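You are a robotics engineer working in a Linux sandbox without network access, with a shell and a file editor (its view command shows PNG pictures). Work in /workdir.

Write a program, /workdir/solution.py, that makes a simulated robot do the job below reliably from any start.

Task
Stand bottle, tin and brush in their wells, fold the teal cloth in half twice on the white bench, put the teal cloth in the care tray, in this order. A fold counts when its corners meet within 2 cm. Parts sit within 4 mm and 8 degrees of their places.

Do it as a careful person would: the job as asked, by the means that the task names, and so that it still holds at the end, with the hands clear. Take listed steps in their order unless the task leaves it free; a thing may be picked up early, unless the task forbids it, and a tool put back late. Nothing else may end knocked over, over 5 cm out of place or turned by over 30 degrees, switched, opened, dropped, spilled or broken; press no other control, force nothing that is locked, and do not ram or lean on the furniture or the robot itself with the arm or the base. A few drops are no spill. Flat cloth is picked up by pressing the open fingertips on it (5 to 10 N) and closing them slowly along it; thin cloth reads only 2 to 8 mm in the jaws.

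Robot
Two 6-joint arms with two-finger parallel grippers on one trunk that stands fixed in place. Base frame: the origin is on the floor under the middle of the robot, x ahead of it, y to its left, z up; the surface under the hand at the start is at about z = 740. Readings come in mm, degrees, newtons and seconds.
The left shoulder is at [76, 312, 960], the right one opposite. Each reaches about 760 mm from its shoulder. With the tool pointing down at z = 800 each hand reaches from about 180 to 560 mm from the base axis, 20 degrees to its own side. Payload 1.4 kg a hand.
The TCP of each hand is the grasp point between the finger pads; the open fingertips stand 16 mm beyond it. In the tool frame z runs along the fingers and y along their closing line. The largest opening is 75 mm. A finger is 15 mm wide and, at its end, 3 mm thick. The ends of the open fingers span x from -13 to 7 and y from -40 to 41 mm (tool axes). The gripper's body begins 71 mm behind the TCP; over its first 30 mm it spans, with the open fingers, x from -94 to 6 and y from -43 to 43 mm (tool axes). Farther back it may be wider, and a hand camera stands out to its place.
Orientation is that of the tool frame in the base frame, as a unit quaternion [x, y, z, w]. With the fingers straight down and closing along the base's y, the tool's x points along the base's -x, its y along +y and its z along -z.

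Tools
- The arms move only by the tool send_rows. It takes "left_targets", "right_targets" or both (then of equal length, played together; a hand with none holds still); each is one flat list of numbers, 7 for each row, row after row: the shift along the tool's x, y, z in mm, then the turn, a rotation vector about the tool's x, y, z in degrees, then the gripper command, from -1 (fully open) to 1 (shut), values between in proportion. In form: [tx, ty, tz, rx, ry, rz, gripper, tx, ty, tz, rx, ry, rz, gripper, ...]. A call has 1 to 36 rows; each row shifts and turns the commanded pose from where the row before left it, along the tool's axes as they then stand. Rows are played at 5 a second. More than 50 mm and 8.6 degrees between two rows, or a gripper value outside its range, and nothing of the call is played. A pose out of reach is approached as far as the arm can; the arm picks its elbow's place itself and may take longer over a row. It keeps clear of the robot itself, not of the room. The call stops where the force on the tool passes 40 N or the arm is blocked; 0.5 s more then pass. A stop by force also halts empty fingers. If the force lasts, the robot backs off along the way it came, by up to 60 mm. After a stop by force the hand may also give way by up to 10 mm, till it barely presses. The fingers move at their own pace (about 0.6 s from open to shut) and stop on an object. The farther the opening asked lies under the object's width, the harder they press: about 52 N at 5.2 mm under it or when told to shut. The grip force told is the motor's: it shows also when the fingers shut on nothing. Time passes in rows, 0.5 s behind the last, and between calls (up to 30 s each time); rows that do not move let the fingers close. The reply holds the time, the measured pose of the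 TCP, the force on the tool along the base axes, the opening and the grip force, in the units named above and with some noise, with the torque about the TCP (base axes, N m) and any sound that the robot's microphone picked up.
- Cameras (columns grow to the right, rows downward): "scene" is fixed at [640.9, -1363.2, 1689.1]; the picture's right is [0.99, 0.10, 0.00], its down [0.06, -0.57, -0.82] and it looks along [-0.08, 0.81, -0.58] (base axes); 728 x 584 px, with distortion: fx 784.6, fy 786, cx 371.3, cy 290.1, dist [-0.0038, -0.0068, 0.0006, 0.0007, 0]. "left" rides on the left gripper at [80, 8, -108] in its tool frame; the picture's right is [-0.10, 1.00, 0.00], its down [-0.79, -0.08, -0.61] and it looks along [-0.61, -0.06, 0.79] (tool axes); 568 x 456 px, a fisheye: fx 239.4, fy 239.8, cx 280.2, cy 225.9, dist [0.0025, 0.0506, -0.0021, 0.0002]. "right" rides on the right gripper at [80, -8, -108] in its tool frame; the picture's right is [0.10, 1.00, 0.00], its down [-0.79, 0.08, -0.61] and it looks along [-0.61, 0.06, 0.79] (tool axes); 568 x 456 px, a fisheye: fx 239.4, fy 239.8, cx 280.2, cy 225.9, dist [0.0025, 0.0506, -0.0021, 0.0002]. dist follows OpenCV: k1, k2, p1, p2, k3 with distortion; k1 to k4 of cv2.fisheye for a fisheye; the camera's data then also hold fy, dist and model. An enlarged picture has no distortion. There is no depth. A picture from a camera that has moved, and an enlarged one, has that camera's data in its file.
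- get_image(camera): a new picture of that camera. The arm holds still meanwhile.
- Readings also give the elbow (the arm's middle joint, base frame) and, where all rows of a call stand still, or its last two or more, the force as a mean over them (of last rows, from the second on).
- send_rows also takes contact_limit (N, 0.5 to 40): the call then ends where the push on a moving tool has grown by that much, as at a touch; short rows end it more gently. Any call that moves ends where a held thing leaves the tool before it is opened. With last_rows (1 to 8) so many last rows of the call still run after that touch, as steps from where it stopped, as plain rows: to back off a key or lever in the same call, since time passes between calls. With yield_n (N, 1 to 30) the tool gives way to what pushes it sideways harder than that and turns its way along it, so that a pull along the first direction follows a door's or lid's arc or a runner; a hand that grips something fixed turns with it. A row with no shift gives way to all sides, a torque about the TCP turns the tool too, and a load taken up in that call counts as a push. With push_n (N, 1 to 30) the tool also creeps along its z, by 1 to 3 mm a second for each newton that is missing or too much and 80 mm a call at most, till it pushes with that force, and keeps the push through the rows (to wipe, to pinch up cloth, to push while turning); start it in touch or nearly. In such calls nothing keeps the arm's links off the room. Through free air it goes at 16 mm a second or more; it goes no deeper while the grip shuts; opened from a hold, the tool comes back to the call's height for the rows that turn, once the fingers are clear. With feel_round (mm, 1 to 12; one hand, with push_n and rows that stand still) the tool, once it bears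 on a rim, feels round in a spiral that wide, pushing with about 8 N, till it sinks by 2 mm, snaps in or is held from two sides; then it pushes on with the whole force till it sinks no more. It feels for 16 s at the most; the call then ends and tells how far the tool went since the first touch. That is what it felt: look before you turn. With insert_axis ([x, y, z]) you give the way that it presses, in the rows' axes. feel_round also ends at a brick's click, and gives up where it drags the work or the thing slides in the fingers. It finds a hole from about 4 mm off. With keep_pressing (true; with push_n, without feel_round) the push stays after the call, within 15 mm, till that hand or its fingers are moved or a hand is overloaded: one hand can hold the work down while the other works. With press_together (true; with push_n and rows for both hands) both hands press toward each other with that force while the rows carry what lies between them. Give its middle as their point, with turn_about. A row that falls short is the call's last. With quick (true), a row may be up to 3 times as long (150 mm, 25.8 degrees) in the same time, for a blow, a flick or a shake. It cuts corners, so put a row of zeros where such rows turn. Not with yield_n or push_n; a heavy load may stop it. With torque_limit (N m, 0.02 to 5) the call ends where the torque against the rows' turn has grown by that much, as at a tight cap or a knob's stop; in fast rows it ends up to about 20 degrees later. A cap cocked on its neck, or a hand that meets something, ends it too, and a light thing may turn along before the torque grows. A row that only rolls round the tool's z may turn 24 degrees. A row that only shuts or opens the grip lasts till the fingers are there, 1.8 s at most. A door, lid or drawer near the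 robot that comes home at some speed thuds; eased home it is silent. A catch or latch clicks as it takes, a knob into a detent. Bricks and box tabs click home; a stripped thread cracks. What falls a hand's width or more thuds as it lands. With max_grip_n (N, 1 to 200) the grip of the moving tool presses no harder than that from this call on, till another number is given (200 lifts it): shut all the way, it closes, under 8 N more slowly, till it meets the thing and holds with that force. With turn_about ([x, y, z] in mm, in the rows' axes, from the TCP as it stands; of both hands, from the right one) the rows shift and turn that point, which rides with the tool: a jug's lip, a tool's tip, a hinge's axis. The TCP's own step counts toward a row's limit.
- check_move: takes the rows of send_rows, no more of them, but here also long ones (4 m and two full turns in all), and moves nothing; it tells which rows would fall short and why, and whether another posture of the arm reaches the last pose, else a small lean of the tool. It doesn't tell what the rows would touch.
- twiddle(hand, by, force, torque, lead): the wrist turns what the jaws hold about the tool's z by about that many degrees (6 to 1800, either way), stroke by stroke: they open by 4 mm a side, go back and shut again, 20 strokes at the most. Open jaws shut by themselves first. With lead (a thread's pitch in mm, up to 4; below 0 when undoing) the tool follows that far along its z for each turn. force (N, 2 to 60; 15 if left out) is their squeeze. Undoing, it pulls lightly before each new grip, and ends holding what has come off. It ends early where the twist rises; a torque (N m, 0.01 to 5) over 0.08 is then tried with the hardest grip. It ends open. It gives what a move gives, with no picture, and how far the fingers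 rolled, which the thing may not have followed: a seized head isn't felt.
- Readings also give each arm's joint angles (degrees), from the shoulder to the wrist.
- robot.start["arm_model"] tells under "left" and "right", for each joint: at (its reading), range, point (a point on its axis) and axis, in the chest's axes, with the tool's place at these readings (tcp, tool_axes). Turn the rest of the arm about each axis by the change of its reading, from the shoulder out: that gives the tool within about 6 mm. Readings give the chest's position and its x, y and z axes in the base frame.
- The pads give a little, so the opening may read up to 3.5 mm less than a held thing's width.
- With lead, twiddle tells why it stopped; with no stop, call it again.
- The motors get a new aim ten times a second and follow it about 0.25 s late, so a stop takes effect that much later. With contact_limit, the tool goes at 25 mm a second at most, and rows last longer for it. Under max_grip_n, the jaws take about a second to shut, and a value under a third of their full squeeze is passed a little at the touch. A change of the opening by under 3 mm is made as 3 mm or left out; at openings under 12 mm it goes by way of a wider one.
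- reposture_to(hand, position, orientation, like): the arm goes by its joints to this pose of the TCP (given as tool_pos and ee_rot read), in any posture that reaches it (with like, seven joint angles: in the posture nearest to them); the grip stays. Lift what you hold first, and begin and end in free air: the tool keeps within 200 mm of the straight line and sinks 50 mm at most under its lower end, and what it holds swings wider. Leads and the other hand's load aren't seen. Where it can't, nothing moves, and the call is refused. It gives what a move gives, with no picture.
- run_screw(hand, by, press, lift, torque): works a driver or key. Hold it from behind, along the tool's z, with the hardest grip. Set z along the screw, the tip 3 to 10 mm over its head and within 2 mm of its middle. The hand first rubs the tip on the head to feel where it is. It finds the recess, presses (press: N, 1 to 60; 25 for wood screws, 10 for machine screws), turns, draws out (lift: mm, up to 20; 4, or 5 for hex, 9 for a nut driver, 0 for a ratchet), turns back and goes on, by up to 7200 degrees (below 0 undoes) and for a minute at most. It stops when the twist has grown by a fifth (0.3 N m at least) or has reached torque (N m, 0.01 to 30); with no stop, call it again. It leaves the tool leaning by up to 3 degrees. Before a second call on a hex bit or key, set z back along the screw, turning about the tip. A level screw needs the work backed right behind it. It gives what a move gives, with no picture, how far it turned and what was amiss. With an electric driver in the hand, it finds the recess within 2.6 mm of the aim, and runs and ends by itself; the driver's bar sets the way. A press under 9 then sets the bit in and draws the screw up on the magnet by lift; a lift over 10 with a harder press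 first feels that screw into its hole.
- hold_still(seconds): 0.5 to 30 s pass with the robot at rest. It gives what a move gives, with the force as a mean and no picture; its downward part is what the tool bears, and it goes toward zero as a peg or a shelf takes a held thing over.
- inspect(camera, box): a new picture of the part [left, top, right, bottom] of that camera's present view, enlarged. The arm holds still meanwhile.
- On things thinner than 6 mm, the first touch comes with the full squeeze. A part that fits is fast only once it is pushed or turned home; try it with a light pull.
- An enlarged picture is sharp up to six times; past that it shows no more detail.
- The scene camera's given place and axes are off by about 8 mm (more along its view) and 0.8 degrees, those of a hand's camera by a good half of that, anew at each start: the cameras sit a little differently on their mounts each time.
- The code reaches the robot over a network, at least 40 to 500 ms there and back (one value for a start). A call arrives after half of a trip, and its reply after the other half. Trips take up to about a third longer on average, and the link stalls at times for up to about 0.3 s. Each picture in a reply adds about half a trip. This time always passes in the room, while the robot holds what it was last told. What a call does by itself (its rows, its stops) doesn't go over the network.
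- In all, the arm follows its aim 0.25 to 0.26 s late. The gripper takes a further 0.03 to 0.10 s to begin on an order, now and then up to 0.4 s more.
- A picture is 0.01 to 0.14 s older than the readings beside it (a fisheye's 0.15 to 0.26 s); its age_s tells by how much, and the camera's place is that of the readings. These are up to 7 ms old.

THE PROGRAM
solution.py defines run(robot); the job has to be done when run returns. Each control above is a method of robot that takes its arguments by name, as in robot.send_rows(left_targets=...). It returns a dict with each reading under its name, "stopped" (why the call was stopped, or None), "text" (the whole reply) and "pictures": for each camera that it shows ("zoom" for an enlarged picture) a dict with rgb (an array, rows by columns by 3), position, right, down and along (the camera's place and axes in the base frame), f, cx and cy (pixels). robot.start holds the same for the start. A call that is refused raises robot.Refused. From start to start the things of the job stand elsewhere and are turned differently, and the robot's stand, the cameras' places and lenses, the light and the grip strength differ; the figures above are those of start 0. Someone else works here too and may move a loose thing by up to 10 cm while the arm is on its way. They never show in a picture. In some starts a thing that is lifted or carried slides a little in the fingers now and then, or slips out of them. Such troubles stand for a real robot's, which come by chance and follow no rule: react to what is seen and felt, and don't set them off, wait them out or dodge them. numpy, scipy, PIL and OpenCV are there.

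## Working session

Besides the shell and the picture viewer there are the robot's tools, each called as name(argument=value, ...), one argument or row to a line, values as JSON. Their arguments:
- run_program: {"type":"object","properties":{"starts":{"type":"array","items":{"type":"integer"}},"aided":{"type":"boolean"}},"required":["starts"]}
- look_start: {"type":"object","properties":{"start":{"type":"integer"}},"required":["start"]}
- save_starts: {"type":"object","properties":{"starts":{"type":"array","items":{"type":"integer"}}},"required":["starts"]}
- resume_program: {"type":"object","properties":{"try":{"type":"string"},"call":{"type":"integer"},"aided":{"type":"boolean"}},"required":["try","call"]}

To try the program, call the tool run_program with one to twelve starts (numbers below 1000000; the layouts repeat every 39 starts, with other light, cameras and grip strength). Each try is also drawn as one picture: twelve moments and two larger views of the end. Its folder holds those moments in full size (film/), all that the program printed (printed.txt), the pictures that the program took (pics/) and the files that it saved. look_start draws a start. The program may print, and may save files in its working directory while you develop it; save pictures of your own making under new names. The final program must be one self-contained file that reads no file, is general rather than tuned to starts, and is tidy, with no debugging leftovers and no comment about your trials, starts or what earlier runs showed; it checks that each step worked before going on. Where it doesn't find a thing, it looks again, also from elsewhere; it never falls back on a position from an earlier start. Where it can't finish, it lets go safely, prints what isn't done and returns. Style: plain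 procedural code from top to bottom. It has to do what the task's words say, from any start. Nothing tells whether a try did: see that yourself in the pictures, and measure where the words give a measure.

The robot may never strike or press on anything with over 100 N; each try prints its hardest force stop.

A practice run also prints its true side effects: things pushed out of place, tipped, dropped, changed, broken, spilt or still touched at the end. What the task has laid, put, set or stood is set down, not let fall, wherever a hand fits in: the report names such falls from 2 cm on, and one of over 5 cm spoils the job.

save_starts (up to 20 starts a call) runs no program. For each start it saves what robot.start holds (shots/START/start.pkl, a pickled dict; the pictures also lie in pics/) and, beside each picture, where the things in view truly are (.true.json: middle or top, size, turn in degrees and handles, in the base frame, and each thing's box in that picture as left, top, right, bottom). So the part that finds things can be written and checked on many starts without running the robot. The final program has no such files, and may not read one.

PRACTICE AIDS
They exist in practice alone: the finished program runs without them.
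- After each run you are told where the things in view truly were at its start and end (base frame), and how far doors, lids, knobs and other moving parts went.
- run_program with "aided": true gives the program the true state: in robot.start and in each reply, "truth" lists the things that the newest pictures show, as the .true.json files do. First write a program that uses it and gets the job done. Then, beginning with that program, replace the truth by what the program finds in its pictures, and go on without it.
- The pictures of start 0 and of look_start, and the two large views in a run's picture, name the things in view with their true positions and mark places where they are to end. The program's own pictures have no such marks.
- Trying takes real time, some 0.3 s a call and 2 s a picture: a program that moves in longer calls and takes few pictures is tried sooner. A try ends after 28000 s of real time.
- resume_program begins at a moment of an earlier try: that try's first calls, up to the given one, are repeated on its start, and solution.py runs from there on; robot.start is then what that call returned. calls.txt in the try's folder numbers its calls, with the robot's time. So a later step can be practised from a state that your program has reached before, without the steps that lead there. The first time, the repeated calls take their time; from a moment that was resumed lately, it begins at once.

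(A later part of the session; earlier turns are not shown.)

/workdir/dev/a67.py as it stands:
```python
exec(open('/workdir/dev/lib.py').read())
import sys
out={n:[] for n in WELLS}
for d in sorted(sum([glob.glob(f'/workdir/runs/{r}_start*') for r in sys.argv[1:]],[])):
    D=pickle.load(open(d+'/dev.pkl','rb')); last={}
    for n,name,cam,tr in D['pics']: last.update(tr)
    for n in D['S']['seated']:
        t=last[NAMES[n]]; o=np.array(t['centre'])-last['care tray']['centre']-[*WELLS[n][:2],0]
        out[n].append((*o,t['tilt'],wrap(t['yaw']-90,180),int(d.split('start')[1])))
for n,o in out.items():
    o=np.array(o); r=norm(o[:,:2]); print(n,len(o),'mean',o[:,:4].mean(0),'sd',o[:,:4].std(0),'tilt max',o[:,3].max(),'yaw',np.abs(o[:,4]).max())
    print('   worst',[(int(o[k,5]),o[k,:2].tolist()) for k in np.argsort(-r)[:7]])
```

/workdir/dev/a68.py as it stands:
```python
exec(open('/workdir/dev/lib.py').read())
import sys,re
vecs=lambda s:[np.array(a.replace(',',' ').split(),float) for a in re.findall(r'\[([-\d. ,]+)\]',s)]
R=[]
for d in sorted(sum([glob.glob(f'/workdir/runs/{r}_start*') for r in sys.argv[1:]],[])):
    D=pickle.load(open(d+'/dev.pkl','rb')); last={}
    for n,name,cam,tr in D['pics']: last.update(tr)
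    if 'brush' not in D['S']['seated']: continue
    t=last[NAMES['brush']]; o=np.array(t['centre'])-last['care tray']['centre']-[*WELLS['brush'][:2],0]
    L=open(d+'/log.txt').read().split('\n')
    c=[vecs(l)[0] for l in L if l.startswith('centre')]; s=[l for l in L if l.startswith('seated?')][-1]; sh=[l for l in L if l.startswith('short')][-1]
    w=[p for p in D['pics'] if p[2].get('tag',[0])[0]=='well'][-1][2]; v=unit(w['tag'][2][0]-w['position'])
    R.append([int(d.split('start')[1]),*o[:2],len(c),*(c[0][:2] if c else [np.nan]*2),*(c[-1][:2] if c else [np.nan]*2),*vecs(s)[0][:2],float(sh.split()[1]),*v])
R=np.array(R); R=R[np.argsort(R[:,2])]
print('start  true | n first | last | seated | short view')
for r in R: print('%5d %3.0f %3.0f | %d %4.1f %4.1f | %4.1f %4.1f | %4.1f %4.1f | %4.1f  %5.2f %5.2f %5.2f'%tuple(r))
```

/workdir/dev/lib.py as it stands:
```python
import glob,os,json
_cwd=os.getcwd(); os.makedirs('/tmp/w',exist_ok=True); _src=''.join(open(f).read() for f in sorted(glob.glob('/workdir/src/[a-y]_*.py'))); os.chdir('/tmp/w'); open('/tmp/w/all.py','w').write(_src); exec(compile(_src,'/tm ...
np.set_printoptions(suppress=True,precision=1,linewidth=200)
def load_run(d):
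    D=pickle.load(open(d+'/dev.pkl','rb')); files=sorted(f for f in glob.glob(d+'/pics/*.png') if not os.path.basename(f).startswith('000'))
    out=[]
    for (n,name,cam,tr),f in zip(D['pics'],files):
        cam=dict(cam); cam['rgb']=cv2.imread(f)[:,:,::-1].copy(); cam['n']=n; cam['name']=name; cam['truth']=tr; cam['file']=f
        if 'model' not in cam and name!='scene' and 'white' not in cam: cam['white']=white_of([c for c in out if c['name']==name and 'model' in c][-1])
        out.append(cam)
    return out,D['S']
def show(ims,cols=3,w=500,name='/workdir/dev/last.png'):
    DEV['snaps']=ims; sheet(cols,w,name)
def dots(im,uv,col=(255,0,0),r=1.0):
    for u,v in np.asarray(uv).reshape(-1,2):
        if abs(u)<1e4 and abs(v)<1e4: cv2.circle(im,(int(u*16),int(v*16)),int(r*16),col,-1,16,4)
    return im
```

run_program(
  starts=[59,39,1097,1003,1044,1055,41,46,1086,44,42,1088],
  aided=true,
)

```text
start 59: the program ran to its end; ended at 303 s after 271 calls; force stops 0; side effects: none; picture: runs/082_start59/film.png
truly, at the start (base frame, mm): polish bottle middle [772.0, 242.0, 797.0], turned 103.0 degrees; wax tin middle [569.0, 413.0, 756.0], turned 44.0 degrees; upholstery brush middle [495.0, 292.0, 758.0], turned 69.0 degrees; teal cloth middle [529.0, 42.0, 741.0], its own corners [[342.0, 208.0, 741.0], [366.0, -135.0, 741.0], [707.0, -117.0, 741.0], [683.0, 225.0, 741.0]], 100% lying open; white bench top [645.0, 35.0, 740.0], turned -90.0 degrees; care tray top [461.0, -275.0, 744.0], turned -90.0 degrees; care tray middle [495.0, -275.0, 752.0], turned -90.0 degrees
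truly, at the end (base frame, mm): polish bottle middle [606.0, -194.0, 801.0], turned 39.0 degrees; wax tin middle [605.0, -253.0, 760.0], turned 14.0 degrees; upholstery brush middle [604.0, -333.0, 762.0], turned 89.0 degrees; teal cloth middle [529.0, 42.0, 741.0], its own corners [[342.0, 208.0, 741.0], [366.0, -135.0, 741.0], [707.0, -117.0, 741.0], [683.0, 225.0, 741.0]], 100% lying open; white bench top [645.0, 35.0, 740.0], turned -90.0 degrees; care tray top [461.0, -275.0, 744.0], turned -90.0 degrees; care tray middle [495.0, -275.0, 752.0], turned -90.0 degrees

start 39: the program ran to its end; ended at 360 s after 273 calls; force stops 0; side effects: none; picture: runs/082_start39/film.png
truly, at the start (base frame, mm): polish bottle middle [370.0, 341.0, 797.0], turned 27.0 degrees; wax tin middle [521.0, 271.0, 756.0], turned -97.0 degrees; upholstery brush middle [617.0, 298.0, 758.0], turned 25.0 degrees; teal cloth middle [520.0, -2.0, 741.0], its own corners [[345.0, 176.0, 741.0], [345.0, -167.0, 741.0], [687.0, -173.0, 741.0], [686.0, 170.0, 741.0]], 100% lying open; white bench top [645.0, -15.0, 740.0], turned -90.0 degrees; care tray top [461.0, -325.0, 744.0], turned -90.0 degrees; care tray middle [495.0, -325.0, 752.0], turned -90.0 degrees
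truly, at the end (base frame, mm): polish bottle middle [604.0, -243.0, 801.0], turned -57.0 degrees; wax tin middle [606.0, -302.0, 760.0], turned -123.0 degrees; upholstery brush middle [604.0, -385.0, 762.0], turned 89.0 degrees; teal cloth middle [520.0, -2.0, 741.0], its own corners [[345.0, 176.0, 741.0], [345.0, -167.0, 741.0], [687.0, -173.0, 741.0], [686.0, 170.0, 741.0]], 100% lying open; white bench top [645.0, -15.0, 740.0], turned -90.0 degrees; care tray top [461.0, -325.0, 744.0], turned -90.0 degrees; care tray middle [495.0, -325.0, 752.0], turned -90.0 degrees

start 1097: the program ran to its end; ended at 298 s after 281 calls; force stops 0; side effects: none; picture: runs/082_start1097/film.png
truly, at the start (base frame, mm): polish bottle middle [652.0, 180.0, 797.0], turned -18.0 degrees; wax tin middle [407.0, 175.0, 756.0], turned 32.0 degrees; upholstery brush middle [372.0, 318.0, 758.0], turned -107.0 degrees; teal cloth middle [554.0, -48.0, 741.0], its own corners [[378.0, 130.0, 741.0], [379.0, -213.0, 741.0], [721.0, -219.0, 741.0], [720.0, 124.0, 741.0]], 100% lying open; white bench top [645.0, -65.0, 740.0], turned -90.0 degrees; care tray top [461.0, -375.0, 744.0], turned -90.0 degrees; care tray middle [495.0, -375.0, 752.0], turned -90.0 degrees
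truly, at the end (base frame, mm): polish bottle middle [604.0, -294.0, 801.0], turned -86.0 degrees; wax tin middle [605.0, -352.0, 760.0], turned 26.0 degrees; upholstery brush middle [605.0, -432.0, 762.0], turned -90.0 degrees; teal cloth middle [554.0, -48.0, 741.0], its own corners [[378.0, 130.0, 741.0], [379.0, -213.0, 741.0], [721.0, -219.0, 741.0], [720.0, 124.0, 741.0]], 100% lying open; white bench top [645.0, -65.0, 740.0], turned -90.0 degrees; care tray top [461.0, -375.0, 744.0], turned -90.0 degrees; care tray middle [495.0, -375.0, 752.0], turned -90.0 degrees

start 1003: the program ran to its end; ended at 355 s after 289 calls; force stops 0; side effects: none; picture: runs/082_start1003/film.png
truly, at the start (base frame, mm): polish bottle middle [346.0, 192.0, 797.0], turned 123.0 degrees; wax tin middle [283.0, 331.0, 756.0], turned 102.0 degrees; upholstery brush middle [698.0, 212.0, 758.0], turned -43.0 degrees; teal cloth middle [493.0, -50.0, 741.0], its own corners [[306.0, 116.0, 741.0], [330.0, -227.0, 741.0], [671.0, -210.0, 741.0], [647.0, 133.0, 741.0]], 100% lying open; white bench top [595.0, -65.0, 740.0], turned -90.0 degrees; care tray top [411.0, -375.0, 744.0], turned -90.0 degrees; care tray middle [445.0, -375.0, 752.0], turned -90.0 degrees
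truly, at the end (base frame, mm): polish bottle middle [555.0, -294.0, 801.0], turned 58.0 degrees; wax tin middle [555.0, -352.0, 760.0], turned 84.0 degrees; upholstery brush middle [555.0, -435.0, 762.0], turned 90.0 degrees; teal cloth middle [493.0, -50.0, 741.0], its own corners [[306.0, 116.0, 741.0], [330.0, -227.0, 741.0], [671.0, -210.0, 741.0], [647.0, 133.0, 741.0]], 100% lying open; white bench top [595.0, -65.0, 740.0], turned -90.0 degrees; care tray top [411.0, -375.0, 744.0], turned -90.0 degrees; care tray middle [445.0, -375.0, 752.0], turned -90.0 degrees

start 1044: the program ran to its end; ended at 366 s after 299 calls; force stops 0; side effects: none; picture: runs/082_start1044/film.png
truly, at the start (base frame, mm): polish bottle middle [655.0, 358.0, 797.0], turned 3.0 degrees; wax tin middle [499.0, 308.0, 756.0], turned 168.0 degrees; upholstery brush middle [344.0, 345.0, 758.0], turned 17.0 degrees; teal cloth middle [517.0, 44.0, 741.0], its own corners [[337.0, 218.0, 741.0], [346.0, -125.0, 741.0], [688.0, -123.0, 741.0], [679.0, 220.0, 741.0]], 100% lying open; white bench top [595.0, 35.0, 740.0], turned -90.0 degrees; care tray top [411.0, -275.0, 744.0], turned -90.0 degrees; care tray middle [445.0, -275.0, 752.0], turned -90.0 degrees
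truly, at the end (base frame, mm): polish bottle middle [556.0, -193.0, 801.0], turned -74.0 degrees; wax tin middle [557.0, -252.0, 760.0], turned 174.0 degrees; upholstery brush middle [554.0, -334.0, 762.0], turned -90.0 degrees; teal cloth middle [517.0, 44.0, 741.0], its own corners [[337.0, 218.0, 741.0], [346.0, -125.0, 741.0], [688.0, -123.0, 741.0], [679.0, 220.0, 741.0]], 100% lying open; white bench top [595.0, 35.0, 740.0], turned -90.0 degrees; care tray top [411.0, -275.0, 744.0], turned -90.0 degrees; care tray middle [445.0, -275.0, 752.0], turned -90.0 degrees

start 1055: the program ran to its end; ended at 343 s after 271 calls; force stops 0; side effects: none; picture: runs/082_start1055/film.png
truly, at the start (base frame, mm): polish bottle middle [345.0, 266.0, 797.0], turned 108.0 degrees; wax tin middle [505.0, 276.0, 756.0], turned 173.0 degrees; upholstery brush middle [419.0, 324.0, 758.0], turned 65.0 degrees; teal cloth middle [482.0, 43.0, 741.0], its own corners [[289.0, 202.0, 741.0], [325.0, -139.0, 741.0], [666.0, -110.0, 741.0], [629.0, 232.0, 741.0]], 100% lying open; white bench top [595.0, 35.0, 740.0], turned -90.0 degrees; care tray top [411.0, -275.0, 744.0], turned -90.0 degrees; care tray middle [445.0, -275.0, 752.0], turned -90.0 degrees
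truly, at the end (base frame, mm): polish bottle middle [554.0, -194.0, 801.0], turned 39.0 degrees; wax tin middle [556.0, -253.0, 760.0], turned 156.0 degrees; upholstery brush middle [557.0, -335.0, 762.0], turned 89.0 degrees; teal cloth middle [482.0, 43.0, 741.0], its own corners [[289.0, 202.0, 741.0], [325.0, -139.0, 741.0], [666.0, -110.0, 741.0], [629.0, 232.0, 741.0]], 100% lying open; white bench top [595.0, 35.0, 740.0], turned -90.0 degrees; care tray top [411.0, -275.0, 744.0], turned -90.0 degrees

start 41: the program ran to its end; ended at 351 s after 271 calls; force stops 0; side effects: none; picture: runs/082_start41/film.png
truly, at the start (base frame, mm): polish bottle middle [345.0, 266.0, 797.0], turned 108.0 degrees; wax tin middle [505.0, 275.0, 756.0], turned 173.0 degrees; upholstery brush middle [419.0, 324.0, 758.0], turned 65.0 degrees; teal cloth middle [482.0, 43.0, 741.0], its own corners [[289.0, 202.0, 741.0], [325.0, -139.0, 741.0], [666.0, -110.0, 741.0], [630.0, 232.0, 741.0]], 100% lying open; white bench top [595.0, 35.0, 740.0], turned -90.0 degrees; care tray top [411.0, -275.0, 744.0], turned -90.0 degrees; care tray middle [445.0, -275.0, 752.0], turned -90.0 degrees
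truly, at the end (base frame, mm): polish bottle middle [556.0, -194.0, 801.0], turned 34.0 degrees; wax tin middle [557.0, -252.0, 760.0], turned 163.0 degrees; upholstery brush middle [557.0, -333.0, 762.0], turned 89.0 degrees; teal cloth middle [482.0, 43.0, 741.0], its own corners [[289.0, 202.0, 741.0], [325.0, -139.0, 741.0], [666.0, -110.0, 741.0], [630.0, 232.0, 741.0]], 100% lying open; white bench top [595.0, 35.0, 740.0], turned -90.0 degrees; care tray top [411.0, -275.0, 744.0], turned -90.0 degrees; care tray middle [445.0, -275.0, 752.0], turned -90.0 degrees

start 46: the program ran to its end; ended at 323 s after 274 calls; force stops 0; side effects: none; picture: runs/082_start46/film.png
truly, at the start (base frame, mm): polish bottle middle [505.0, 324.0, 797.0], turned -9.0 degrees; wax tin middle [633.0, 413.0, 756.0], turned -57.0 degrees; upholstery brush middle [387.0, 293.0, 758.0], turned -1.0 degrees; teal cloth middle [507.0, 35.0, 741.0], its own corners [[310.0, 190.0, 741.0], [355.0, -151.0, 741.0], [694.0, -114.0, 741.0], [650.0, 227.0, 741.0]], 100% lying open; white bench top [645.0, 35.0, 740.0], turned -90.0 degrees; care tray top [461.0, -275.0, 744.0], turned -90.0 degrees; care tray middle [495.0, -275.0, 752.0], turned -90.0 degrees
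truly, at the end (base frame, mm): polish bottle middle [606.0, -194.0, 801.0], turned -74.0 degrees; wax tin middle [606.0, -252.0, 760.0], turned -88.0 degrees; upholstery brush middle [606.0, -333.0, 762.0], turned 90.0 degrees; teal cloth middle [507.0, 35.0, 741.0], its own corners [[310.0, 190.0, 741.0], [355.0, -151.0, 741.0], [694.0, -114.0, 741.0], [650.0, 227.0, 741.0]], 100% lying open; white bench top [645.0, 35.0, 740.0], turned -90.0 degrees; care tray top [461.0, -275.0, 744.0], turned -90.0 degrees; care tray middle [495.0, -275.0, 752.0], turned -90.0 degrees

start 1086: the program ran to its end; ended at 301 s after 261 calls; force stops 0; side effects: none; picture: runs/082_start1086/film.png
truly, at the start (base frame, mm): polish bottle middle [585.0, 282.0, 797.0], turned 107.0 degrees; wax tin middle [491.0, 274.0, 756.0], turned -21.0 degrees; upholstery brush middle [372.0, 333.0, 758.0], turned -79.0 degrees; teal cloth middle [577.0, 23.0, 741.0], its own corners [[434.0, 229.0, 741.0], [376.0, -110.0, 741.0], [712.0, -174.0, 741.0], [770.0, 164.0, 741.0]], 100% lying open; white bench top [645.0, -15.0, 740.0], turned -90.0 degrees; care tray top [461.0, -325.0, 744.0], turned -90.0 degrees; care tray middle [495.0, -325.0, 752.0], turned -90.0 degrees
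truly, at the end (base frame, mm): polish bottle middle [604.0, -244.0, 801.0], turned 39.0 degrees; wax tin middle [605.0, -303.0, 760.0], turned -34.0 degrees; upholstery brush middle [605.0, -383.0, 762.0], turned 90.0 degrees; teal cloth middle [577.0, 23.0, 741.0], its own corners [[434.0, 229.0, 741.0], [376.0, -110.0, 741.0], [712.0, -174.0, 741.0], [770.0, 164.0, 741.0]], 100% lying open; white bench top [645.0, -15.0, 740.0], turned -90.0 degrees; care tray top [461.0, -325.0, 744.0], turned -90.0 degrees; care tray middle [495.0, -325.0, 752.0], turned -90.0 degrees

start 44: the program ran to its end; ended at 339 s after 275 calls; force stops 0; side effects: none; picture: runs/082_start44/film.png
truly, at the start (base frame, mm): polish bottle middle [652.0, 180.0, 797.0], turned -18.0 degrees; wax tin middle [407.0, 175.0, 756.0], turned 32.0 degrees; upholstery brush middle [372.0, 318.0, 758.0], turned -107.0 degrees; teal cloth middle [554.0, -48.0, 741.0], its own corners [[378.0, 130.0, 741.0], [379.0, -213.0, 741.0], [721.0, -219.0, 741.0], [720.0, 124.0, 741.0]], 100% lying open; white bench top [645.0, -65.0, 740.0], turned -90.0 degrees; care tray top [461.0, -375.0, 744.0], turned -90.0 degrees; care tray middle [495.0, -375.0, 752.0], turned -90.0 degrees
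truly, at the end (base frame, mm): polish bottle middle [604.0, -295.0, 801.0], turned -89.0 degrees; wax tin middle [605.0, -353.0, 760.0], turned 34.0 degrees; upholstery brush middle [603.0, -434.0, 762.0], turned -91.0 degrees; teal cloth middle [554.0, -48.0, 741.0], its own corners [[378.0, 130.0, 741.0], [379.0, -213.0, 741.0], [721.0, -219.0, 741.0], [720.0, 124.0, 741.0]], 100% lying open; white bench top [645.0, -65.0, 740.0], turned -90.0 degrees; care tray top [460.0, -375.0, 744.0], turned -90.0 degrees; care tray middle [494.0, -376.0, 752.0], turned -90.0 degrees

start 42: the program ran to its end; ended at 342 s after 264 calls; force stops 0; side effects: none; picture: runs/082_start42/film.png
truly, at the start (base frame, mm): polish bottle middle [488.0, 393.0, 797.0], turned 159.0 degrees; wax tin middle [574.0, 391.0, 756.0], turned 14.0 degrees; upholstery brush middle [317.0, 338.0, 758.0], turned 120.0 degrees; teal cloth middle [511.0, 112.0, 741.0], its own corners [[332.0, 286.0, 741.0], [340.0, -57.0, 741.0], [681.0, -55.0, 741.0], [673.0, 288.0, 741.0]], 100% lying open; white bench top [595.0, 85.0, 740.0], turned -90.0 degrees; care tray top [411.0, -225.0, 744.0], turned -90.0 degrees; care tray middle [445.0, -225.0, 752.0], turned -90.0 degrees
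truly, at the end (base frame, mm): polish bottle middle [554.0, -144.0, 801.0], turned 85.0 degrees; wax tin middle [555.0, -202.0, 760.0], turned -20.0 degrees; upholstery brush middle [553.0, -283.0, 762.0], turned -90.0 degrees; teal cloth middle [511.0, 112.0, 741.0], its own corners [[332.0, 286.0, 741.0], [340.0, -57.0, 741.0], [681.0, -55.0, 741.0], [673.0, 288.0, 741.0]], 100% lying open; white bench top [595.0, 85.0, 740.0], turned -90.0 degrees; care tray top [411.0, -225.0, 744.0], turned -90.0 degrees; care tray middle [445.0, -225.0, 752.0], turned -90.0 degrees

start 1088: the program ran to its end; ended at 312 s after 260 calls; force stops 0; side effects: none; picture: runs/082_start1088/film.png
truly, at the start (base frame, mm): polish bottle middle [411.0, 470.0, 797.0], turned -111.0 degrees; wax tin middle [302.0, 489.0, 756.0], turned 40.0 degrees; upholstery brush middle [300.0, 381.0, 758.0], turned 31.0 degrees; teal cloth middle [395.0, 98.0, 741.0], its own corners [[220.0, 277.0, 741.0], [220.0, -66.0, 741.0], [561.0, -74.0, 741.0], [562.0, 270.0, 741.0]], 100% lying open; white bench top [495.0, 85.0, 740.0], turned -90.0 degrees; care tray top [311.0, -225.0, 744.0], turned -90.0 degrees; care tray middle [345.0, -225.0, 752.0], turned -90.0 degrees
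truly, at the end (base frame, mm): polish bottle middle [456.0, -144.0, 801.0], turned 154.0 degrees; wax tin middle [455.0, -203.0, 760.0], turned -11.0 degrees; upholstery brush middle [455.0, -284.0, 762.0], turned 90.0 degrees; teal cloth middle [395.0, 98.0, 741.0], its own corners [[220.0, 277.0, 741.0], [220.0, -66.0, 741.0], [561.0, -74.0, 741.0], [562.0, 270.0, 741.0]], 100% lying open; white bench top [495.0, 85.0, 740.0], turned -90.0 degrees; care tray top [311.0, -225.0, 744.0], turned -90.0 degrees; care tray middle [345.0, -225.0, 752.0], turned -90.0 degrees
```

```bash
cd /workdir; python3 dev/a67.py 082; python3 dev/a68.py 082; for d in runs/082_*; do echo $d $(grep -c "contact_limit.: 25} [a-zA-Z]" $d/log.txt) $(grep "^centre" $d/log.txt | tr '\n' ' '); done; grep -h "contact_limit.: 25} [a-zA-Z]" runs/082_*/log.txt | head; cat runs/082_start44/printed.txt; grep -n "WELLS = " -A3 src/*.py
```

```text
bottle 12 mean [ 0.  -0.3 49.   0. ] sd [0.9 0.4 0.  0. ] tilt max 0.0 yaw 64.0
   worst [(1044, [1.0, 0.5]), (1055, [-1.0, -0.5]), (1086, [-1.0, -0.5]), (1088, [1.0, -0.5]), (39, [-1.0, 0.5]), (1097, [-1.0, -0.5]), (41, [1.0, -0.5])]
tin 12 mean [ 0.7 -0.8  8.   0. ] sd [0.7 0.5 0.  0. ] tilt max 0.0 yaw 84.0
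   worst [(1044, [2.0, -0.5]), (41, [2.0, -0.5]), (1055, [1.0, -1.5]), (1086, [0.0, -1.5]), (1088, [0.0, -1.5]), (59, [0.0, -1.5]), (44, [1.0, -0.5])]
brush 12 mean [-0.1 -0.6 10.   0. ] sd [1.2 1.  0.  0. ] tilt max 0.0 yaw 1.0
   worst [(1055, [2.0, -2.0]), (39, [-1.0, -2.0]), (41, [2.0, 0.0]), (1003, [0.0, -2.0]), (42, [-2.0, 0.0]), (1044, [-1.0, -1.0]), (1088, [0.0, -1.0])]
start  true | n first | last | seated | short view
 1003   0  -2 | 2  1.6 -2.3 |  0.4 -0.4 |  0.5 -0.3 |  1.4  -0.02  0.39 -0.92
 1055   2  -2 | 3  2.5 -1.6 |  1.7  0.1 |  1.3 -2.3 |  4.6  -0.05  0.47 -0.88
   39  -1  -2 | 3  2.5 -1.6 |  2.0 -0.7 | -0.2 -0.2 |  4.0   0.05  0.34 -0.94
 1044  -1  -1 | 3  1.7 -2.4 | -0.9  0.7 | -1.1  1.5 |  0.7   0.06 -0.51 -0.86
 1088   0  -1 | 1  0.5  1.1 |  0.5  1.1 |  0.2 -3.2 | -1.2  -0.08  0.66 -0.75
 1086   0   0 | 1  0.5 -0.7 |  0.5 -0.7 |  1.3  1.3 |  3.6   0.05  0.50 -0.86
   41   2   0 | 3  3.1  0.1 |  1.9  0.2 |  1.8 -1.7 |  3.8  -0.03  0.51 -0.86
   42  -2   0 | 2  1.4  0.7 | -1.1  0.1 | -1.2 -1.3 | -0.0  -0.04  0.69 -0.73
   46   1   0 | 3  0.7  2.0 |  3.0  1.1 |  2.2  0.0 |  9.6   0.09  0.54 -0.84
   44  -1   0 | 3  4.3  0.1 |  2.6 -0.9 | -0.8  1.5 |  5.8   0.10  0.40 -0.91
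   59  -1   0 | 3 -0.4 -2.5 |  0.3 -1.5 | -0.2 -0.6 |  1.1  -0.02  0.53 -0.85
 1097   0   1 | 1  0.6 -1.0 |  0.6 -1.0 |  0.1  0.8 |  4.7   0.03  0.40 -0.92
runs/082_start1003 0 centre [ 1.6 -2.3 0. ] False centre [ 0.4 -0.4 0. ] False
runs/082_start1044 0 centre [ 1.7 -2.4 0. ] True centre [-1.4 1.6 0. ] False centre [-0.9 0.7 0. ] False
runs/082_start1055 0 centre [ 2.5 -1.6 0. ] False centre [ 2.4 -1. 0. ] False centre [1.7 0.1 0. ] False
runs/082_start1086 0 centre [ 0.5 -0.7 0. ] True
runs/082_start1088 0 centre [0.5 1.1 0. ] True
runs/082_start1097 0 centre [ 0.6 -1. 0. ] False
runs/082_start39 0 centre [ 2.5 -1.6 0. ] False centre [ 2.6 -0.7 0. ] False centre [ 2. -0.7 0. ] False
runs/082_start41 0 centre [3.1 0.1 0. ] False centre [ 2.3 0. -0. ] False centre [1.9 0.2 0. ] False
runs/082_start42 0 centre [1.4 0.7 0. ] False centre [-1.1 0.1 0. ] True
runs/082_start44 0 centre [4.3 0.1 0. ] False centre [ 3.3 -1.1 0. ] False centre [ 2.6 -0.9 0. ] False
runs/082_start46 0 centre [0.7 2. 0. ] True centre [2.7 2.1 0. ] False centre [ 3. 1.1 -0. ] False
runs/082_start59 0 centre [-0.4 -2.5 0. ] True centre [-0.3 -2.4 0. ] True centre [ 0.3 -1.5 0. ] True
src/d_survey.py:11:WELLS = {'bottle': (110.0, 81.5, 24.0, 25.0, 25.0, 25.0),
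src/d_survey.py-12-         'tin': (110.0, 23.5, 17.0, 29.0, 29.0, 29.0),
src/d_survey.py-13-         'brush': (110.0, -58.0, 18.0, 19.4, 44.4, 2.5)}
src/d_survey.py-14-
```

```bash
cd /workdir && cat src/a_kin.py src/c_see.py
```

```text
"""Stows bottle, tin and brush in their wells, folds the cloth twice and lays it in the tray.

Lengths are in mm and angles in degrees. A pose is a pair (place, axes). Poses are planned where they
truly are; a model of each arm's errors, fitted from its camera's pictures, turns them into readings.
"""
import cv2
import numpy as np
from scipy.ndimage import gaussian_filter1d
from scipy.optimize import least_squares
from scipy.spatial import cKDTree
from scipy.spatial.transform import Rotation as Rot

SIDES = ('left', 'right')
SIGN = {'left': 1.0, 'right': -1.0}
UP = np.array([0.0, 0.0, 1.0])
BENCH = 740.0
S = {}


# ---------------------------------------------------------------- geometry and arms

def rotv(v):
    return cv2.Rodrigues(np.radians(np.asarray(v, float)))[0]


def vec_of(R):
    return Rot.from_matrix(R).as_rotvec(degrees=True)


def norm(v):
    return np.linalg.norm(v, axis=-1)


def unit(v):
    return np.asarray(v, float) / np.maximum(norm(v), 1e-9)[..., None]


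def wrap(a, period=360.0):
    return (a + period / 2) % period - period / 2


def heading(v):
    return np.degrees(np.arctan2(v[1], v[0]))


def along(a):
    return np.array([np.cos(np.radians(a)), np.sin(np.radians(a)), 0.0])


def at(p, z):
    return np.array([p[0], p[1], z], float)


def tool(yaw, pitch=0.0, roll=0.0):
    """Axes of a hand that points down with its back toward yaw, its tips swung that way by pitch and leftward by roll."""
    return rotv([0, 0, yaw]) @ rotv([roll, 0, 0]) @ rotv([0, -pitch, 0]) @ np.diag([-1.0, 1.0, -1.0])


def arm_base(side):
    return np.array([60.0, 300.0 * SIGN[side], 960.0])


def joints_for(side, p, R):
    """Joint angles that put the TCP at p with axes R, and their least distance from a limit."""
    z = R[:, 2]
    w = p - 166.4 * z - 44.0 * R[:, 0] - arm_base(side)
    psi = heading(w)
    out, across = along(psi), along(psi + 90)
    pitch = np.arctan2(z @ out, -z[2])
    swing = np.degrees(np.arcsin(np.clip(z @ across, -1, 1)))
    r = w @ out - 74.05 * np.sin(pitch) - 20.0
    h = w[2] + 74.05 * np.cos(pitch)
    c = (r * r + h * h - 264.0 ** 2 - 252.2 ** 2) / (2 * 264.0 * 252.2)
    bend = np.arccos(np.clip(c, -1, 1))
    lean = np.degrees(np.arctan2(r, h) - np.arctan2(252.2 * np.sin(bend), 264.0 + 252.2 * np.cos(bend)))
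    elbow = np.degrees(bend) + 13.77
    wrist = 180 - np.degrees(pitch) - lean - elbow
    x0 = -(out * np.cos(pitch) + UP * np.sin(pitch))
    spin = np.degrees(np.arctan2(-x0 @ R[:, 1], x0 @ R[:, 0]))
    s = SIGN[side]
    stretch = (np.degrees(bend) - 12) / 2 - 100 * max(c - 1, 0)
    room = min(118 - lean, lean + 88, 175 - elbow, stretch, 88 - abs(wrist), 88 - abs(swing), 118 - abs(spin), 130 - abs(psi))
    return np.array([-s * psi, lean, elbow, wrist, 90 + s * swing, -s * spin]), room


def links(side, q):
    """Places of shoulder, elbow, wrist and the hand's pivot at these joint angles."""
    out = along(-SIGN[side] * q[0])
    a = np.radians([q[1], q[1] + q[2] - 13.77, q[1] + q[2] + q[3]])
    steps = np.array([264.0, 252.2, 74.05])[:, None] * (np.sin(a)[:, None] * out + np.cos(a)[:, None] * UP)
    return arm_base(side) + 20 * out + np.vstack([np.zeros(3), np.cumsum(steps, 0)])


def pose_for(side, q):
    s = SIGN[side]
    R = tool(-s * q[0], 180 - q[1] - q[2] - q[3]) @ rotv([-s * (q[4] - 90), 0, 0]) @ rotv([0, 0, -s * q[5]])
    return links(side, q)[3] + 166.4 * R[:, 2] + 44.0 * R[:, 0], R


# The errors of an arm: shift of its base (3), offsets of its joints (6), sag of its wrist (1),
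# shift and turn of its camera on the mount (6). ERROR_SPREAD is what to expect of each.
ERROR_SPREAD = np.array([15, 8, 5, 1, 0.8, 0.8, 3, 2, 2.5, 0.5, 4, 4, 4, 0.4, 0.4, 0.4])


def joint_errors(q, errors):
    d = errors[3:9].copy()
    d[3] += (0.4 + errors[9]) * np.sin(np.radians(q[1] + q[2] + q[3]))
    return d


def true_pose(side, pose, errors=None):
    """Where the hand is when it reads this pose."""
    errors = S['errors'][side] if errors is None else errors
    q = joints_for(side, *pose)[0]
    p0, R0 = pose_for(side, q)
    p1, R1 = pose_for(side, q + joint_errors(q, errors))
    return pose[0] + p1 - p0 + errors[:3], R1 @ R0.T @ pose[1]


def reading_for(side, pose):
    """What the hand reads when it is at this pose."""
    errors = S['errors'][side]
    p = pose[0] - errors[:3]
    q = joints_for(side, p, pose[1])[0]
    p0, R0 = pose_for(side, q)
    p1, R1 = pose_for(side, q - joint_errors(q, errors))
    return p + p1 - p0, R1 @ R0.T @ pose[1]


# Outermost points of fingers, gripper body and camera in the tool frame.
HULL = np.array([[x, y, z] for x, half, z in ((6, 41, 16), (-9, 41, 16), (7, 64, -52), (-62, 64, -52), (-94, 44, -62),
                                              (72, 26, -110), (95, 26, -124)) for y in (-half, half)], float)


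def off_body(side, pose):
    """How far a hand that reads this pose keeps off the robot's stand and the arm's base, beyond what the robot allows."""
    points = HULL @ pose[1].T + pose[0]
    d = points[:, ::2] - [150.0, 850.0]
    return min((norm(np.maximum(d, 0)) + np.minimum(d.max(1), 0)).min(), norm((points - arm_base(side))[:, :2]).min() - 55) - 16


def room_at(side, pose):
    """How far the joints stay from their limits, and the hand from the robot, at this pose; below zero it is out of reach."""
    told = reading_for(side, pose)
    return min(joints_for(side, pose[0] - S['errors'][side][:3], pose[1])[1] + 3, joints_for(side, *told)[1], 3 + off_body(side, told))


def leaned(side, pose, room=4.0, most=60):
    """The pose with the fingertips swung away from the arm's base by no more than its reach asks."""
    across = along(heading(pose[0] - arm_base(side)) + 90)
    for lean in range(0, most + 1, 2):
        R = rotv(-across * lean) @ pose[1]
        if room_at(side, (pose[0], R)) >= room:
            break
    return pose[0], R


# ---------------------------------------------------------------- cameras and edges

def axes_of(cam):
    return np.array([cam['right'], cam['down'], cam['along']])


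def placed(cam, position, axes):
    return {**cam, 'position': position, 'right': axes[0], 'down': axes[1], 'along': axes[2]}


def moved(cam, x):
    """The camera shifted by x[:3] and turned by x[3:6]."""
    return placed(cam, cam['position'] + x[:3], axes_of(cam) @ rotv(x[3:6]).T)


def project(cam, points):
    d = (np.asarray(points, float) - cam['position']) @ axes_of(cam).T
    if cam.get('model') == 'fisheye':
        rho = np.maximum(norm(d[..., :2]), 1e-9)
        t = np.arctan2(rho, d[..., 2])
        xy = d[..., :2] * (t * np.polyval([*cam['dist'][::-1], 1], t * t) / rho)[..., None]
    else:
        xy = d[..., :2] / np.maximum(d[..., 2:], 1.0)
        if cam.get('dist') is not None:
            k1, k2, p1, p2, k3 = cam['dist']
            x, y = np.clip(xy[..., 0], -1, 1), np.clip(xy[..., 1], -1, 1)
            r2 = x * x + y * y
            g = r2 * (k1 + r2 * (k2 + r2 * k3))
            xy = xy + np.stack([x * g + 2 * p1 * x * y + p2 * (r2 + 2 * x * x), y * g + p1 * (r2 + 2 * y * y) + 2 * p2 * x * y], -1)
    return xy * [cam['f'], cam.get('fy', cam['f'])] + [cam['cx'], cam['cy']]


def rays(cam, uv):
    xy = (np.asarray(uv, float) - [cam['cx'], cam['cy']]) / [cam['f'], cam.get('fy', cam['f'])]
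    if cam.get('model') == 'fisheye':
        rho = np.maximum(norm(xy), 1e-9)
        t = rho
        for _ in range(12):
            t = (t + rho / np.polyval([*cam['dist'][::-1], 1], t * t)) / 2
        d = np.concatenate([xy * (np.sin(t) / rho)[..., None], np.cos(t)[..., None]], -1)
    else:
        if cam.get('dist') is not None:
            xy = cv2.undistortPoints(xy.reshape(-1, 1, 2), np.eye(3), np.asarray(cam['dist'], float)).reshape(xy.shape)
        d = np.concatenate([xy, np.ones_like(xy[..., :1])], -1)
    return unit(d @ axes_of(cam))


def on_level(cam, uv, z):
    d = rays(cam, uv)
    return cam['position'] + d * ((z - cam['position'][2]) / np.minimum(d[..., 2:], -0.02))


def in_view(cam, uv, margin=4):
    h, w = cam['rgb'].shape[:2]
    ok = (uv[..., 0] > margin) & (uv[..., 0] < w - 1 - margin) & (uv[..., 1] > margin) & (uv[..., 1] < h - 1 - margin)
    return ok & (norm(uv - [cam['cx'], cam['cy']]) < 272) if cam.get('model') == 'fisheye' else ok


def sample(image, uv):
    uv = np.asarray(uv, np.float32)
    flat = uv.ndim == 2
    uv = uv[:, None] if flat else uv
    out = cv2.remap(image, uv[..., 0].copy(), uv[..., 1].copy(), cv2.INTER_LINEAR)
    return out[:, 0] if flat else out


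def level_grid(centre, half, res):
    """Points on the level of centre; columns run along x and rows along y."""
    gx, gy = np.meshgrid(np.arange(-half[0], half[0] + res / 2, res), np.arange(-half[1], half[1] + res / 2, res))
    return np.stack([gx, gy, 0 * gx], -1) + centre


def white_of(cam):
    """The colour of the bench in a picture."""
    if 'white' not in cam:
        some = cv2.GaussianBlur(cam['rgb'], (0, 0), 0.8)[::4, ::4].reshape(-1, 3).astype(np.float32)
        pale = some[some.min(1) > 0.68 * some.max(1)]
        pale = pale if len(pale) > 50 else some
        light = pale.sum(1)
        cam['white'] = np.maximum(np.median(pale[(light >= np.percentile(light, 85)) & (light <= np.percentile(light, 98))], 0), 1)
    return cam['white']


def colours(cam):
    """The picture with the white of the bench scaled to one."""
    if 'colours' not in cam:
        cam['colours'] = cv2.GaussianBlur(cam['rgb'].astype(np.float32), (0, 0), 0.8) / white_of(cam)
    return cam['colours']


def tealness(c):
    r, g, b = c[..., 0], c[..., 1], c[..., 2]
    return np.minimum(g - r, 2 * (g - b) + 0.4 * g) / (g + 0.1)


def steepest(cam, image, uv, n, reach, either=False):
    """Looks from pixels along their normals for the steepest rise of image. Gives the pixels found and the rises."""
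    steps = np.arange(-reach - 3, reach + 3.1, 0.5)
    rise = 2 * gaussian_filter1d(sample(image, uv[:, None] + steps[None, :, None] * n[:, None]), 2, axis=1, order=1)
    rise = np.abs(rise) if either else rise
    k, i = np.argmax(rise[:, 6:-6], 1) + 6, np.arange(len(uv))
    a, b, c = rise[i, k - 1], rise[i, k], rise[i, k + 1]
    hits = uv + (steps[k] + 0.25 * np.clip((a - c) / np.minimum(a - 2 * b + c, -1e-9), -1, 1))[:, None] * n
    return hits, b * (in_view(cam, hits) & (b >= a) & (b >= c))


def edge_search(cam, image, points, tangents, inward, reach):
    """Looks across a model's edges for the steepest rise of image inward. Gives pixels, their normals and the rises."""
    uv = project(cam, points)
    t = unit(project(cam, points + tangents) - uv)
    n = np.stack([-t[:, 1], t[:, 0]], -1)
    n *= np.where(np.sum((project(cam, points + inward) - uv) * n, 1) < 0, -1, 1)[:, None]
    hits, rise = steepest(cam, image, uv, n, reach)
    return hits, n, rise


def rounded_box(hx, hy, r, step):
    """Points round a level rectangle with round corners, and their inward normals."""
    points, inward = [], []
    for k, (sx, sy) in enumerate([(1, 1), (-1, 1), (-1, -1), (1, -1)]):
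        centre = np.array([sx * (hx - r), sy * (hy - r), 0.0])
        for a in np.linspace(0, 90, max(2, int(1.6 * r / step)), endpoint=False):
            points.append(centre + r * along(90 * k + a))
            inward.append(-along(90 * k + a))
        for s in np.arange(0, 2 * ((hy if k % 2 else hx) - r), step):
            points.append(centre + r * along(90 * k + 90) + s * along(90 * k + 180))
            inward.append(-along(90 * k + 90))
    return np.array(points), np.array(inward)


def as_mounted(side, cam, pose, errors):
    """The hand's camera where it truly is, from where it is told to be with the hand reading pose."""
    p, R = true_pose(side, pose, errors)
    turn = R @ pose[1].T
    return placed(cam, p + turn @ (cam['position'] - pose[0]) + R @ errors[10:13], axes_of(cam) @ (rotv(R @ errors[13:16]) @ turn).T)


def picture(robot, name, box=None):
    """A new picture of a camera, or of a part of its view, with the camera where it truly is."""
    if box is None:
        told = note(robot.get_image(camera=name))['pictures'][name]
    else:
        told = note(robot.inspect(camera=name, box=box))['pictures']['zoom']
    told = {k: np.asarray(v, float) if k in ('position', 'right', 'down', 'along') else v for k, v in told.items()}
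    if name == 'scene':
        cam = moved(told, S.get('scene_error', np.zeros(6)))
    else:
        cam = as_mounted(name, told, reading(name), S['errors'][name])
        cam.update(side=name, reading=reading(name), hand=where(name), opening=width(name))
    cam['told'] = {k: v for k, v in told.items() if k != 'rgb'}
    if box is None:
        S[name + '_view'] = cam
    elif name != 'scene':
        cam['white'] = white_of(S[name + '_view'])
    log_picture(name, cam)  #DEV
    return cam


def close_up(robot, name, points):
    """An enlarged picture that takes in these points."""
    cam = S[name + '_view']
    if name != 'scene':
        cam = as_mounted(name, cam['told'], cam['reading'], S['errors'][name])
        p, R = true_pose(name, S[name + '_view']['reading'])
        points = (np.asarray(points) - where(name)[0]) @ where(name)[1] @ R.T + p
    h, w = S[name + '_view']['rgb'].shape[:2]
    uv = project(cam, points)
    low = np.clip(uv.min(0) - 4, 0, [w - 41, h - 41])
    high = np.clip(uv.max(0) + 4, low + 40, [w - 1, h - 1])
    return picture(robot, name, [int(low[0]), int(low[1]), int(high[0]), int(high[1])])


def around(centre, half, height=0.0):
    return np.array([[sx * half, sy * half, z] for sx in (-1, 1) for sy in (-1, 1) for z in (0, height)]) + centre
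```

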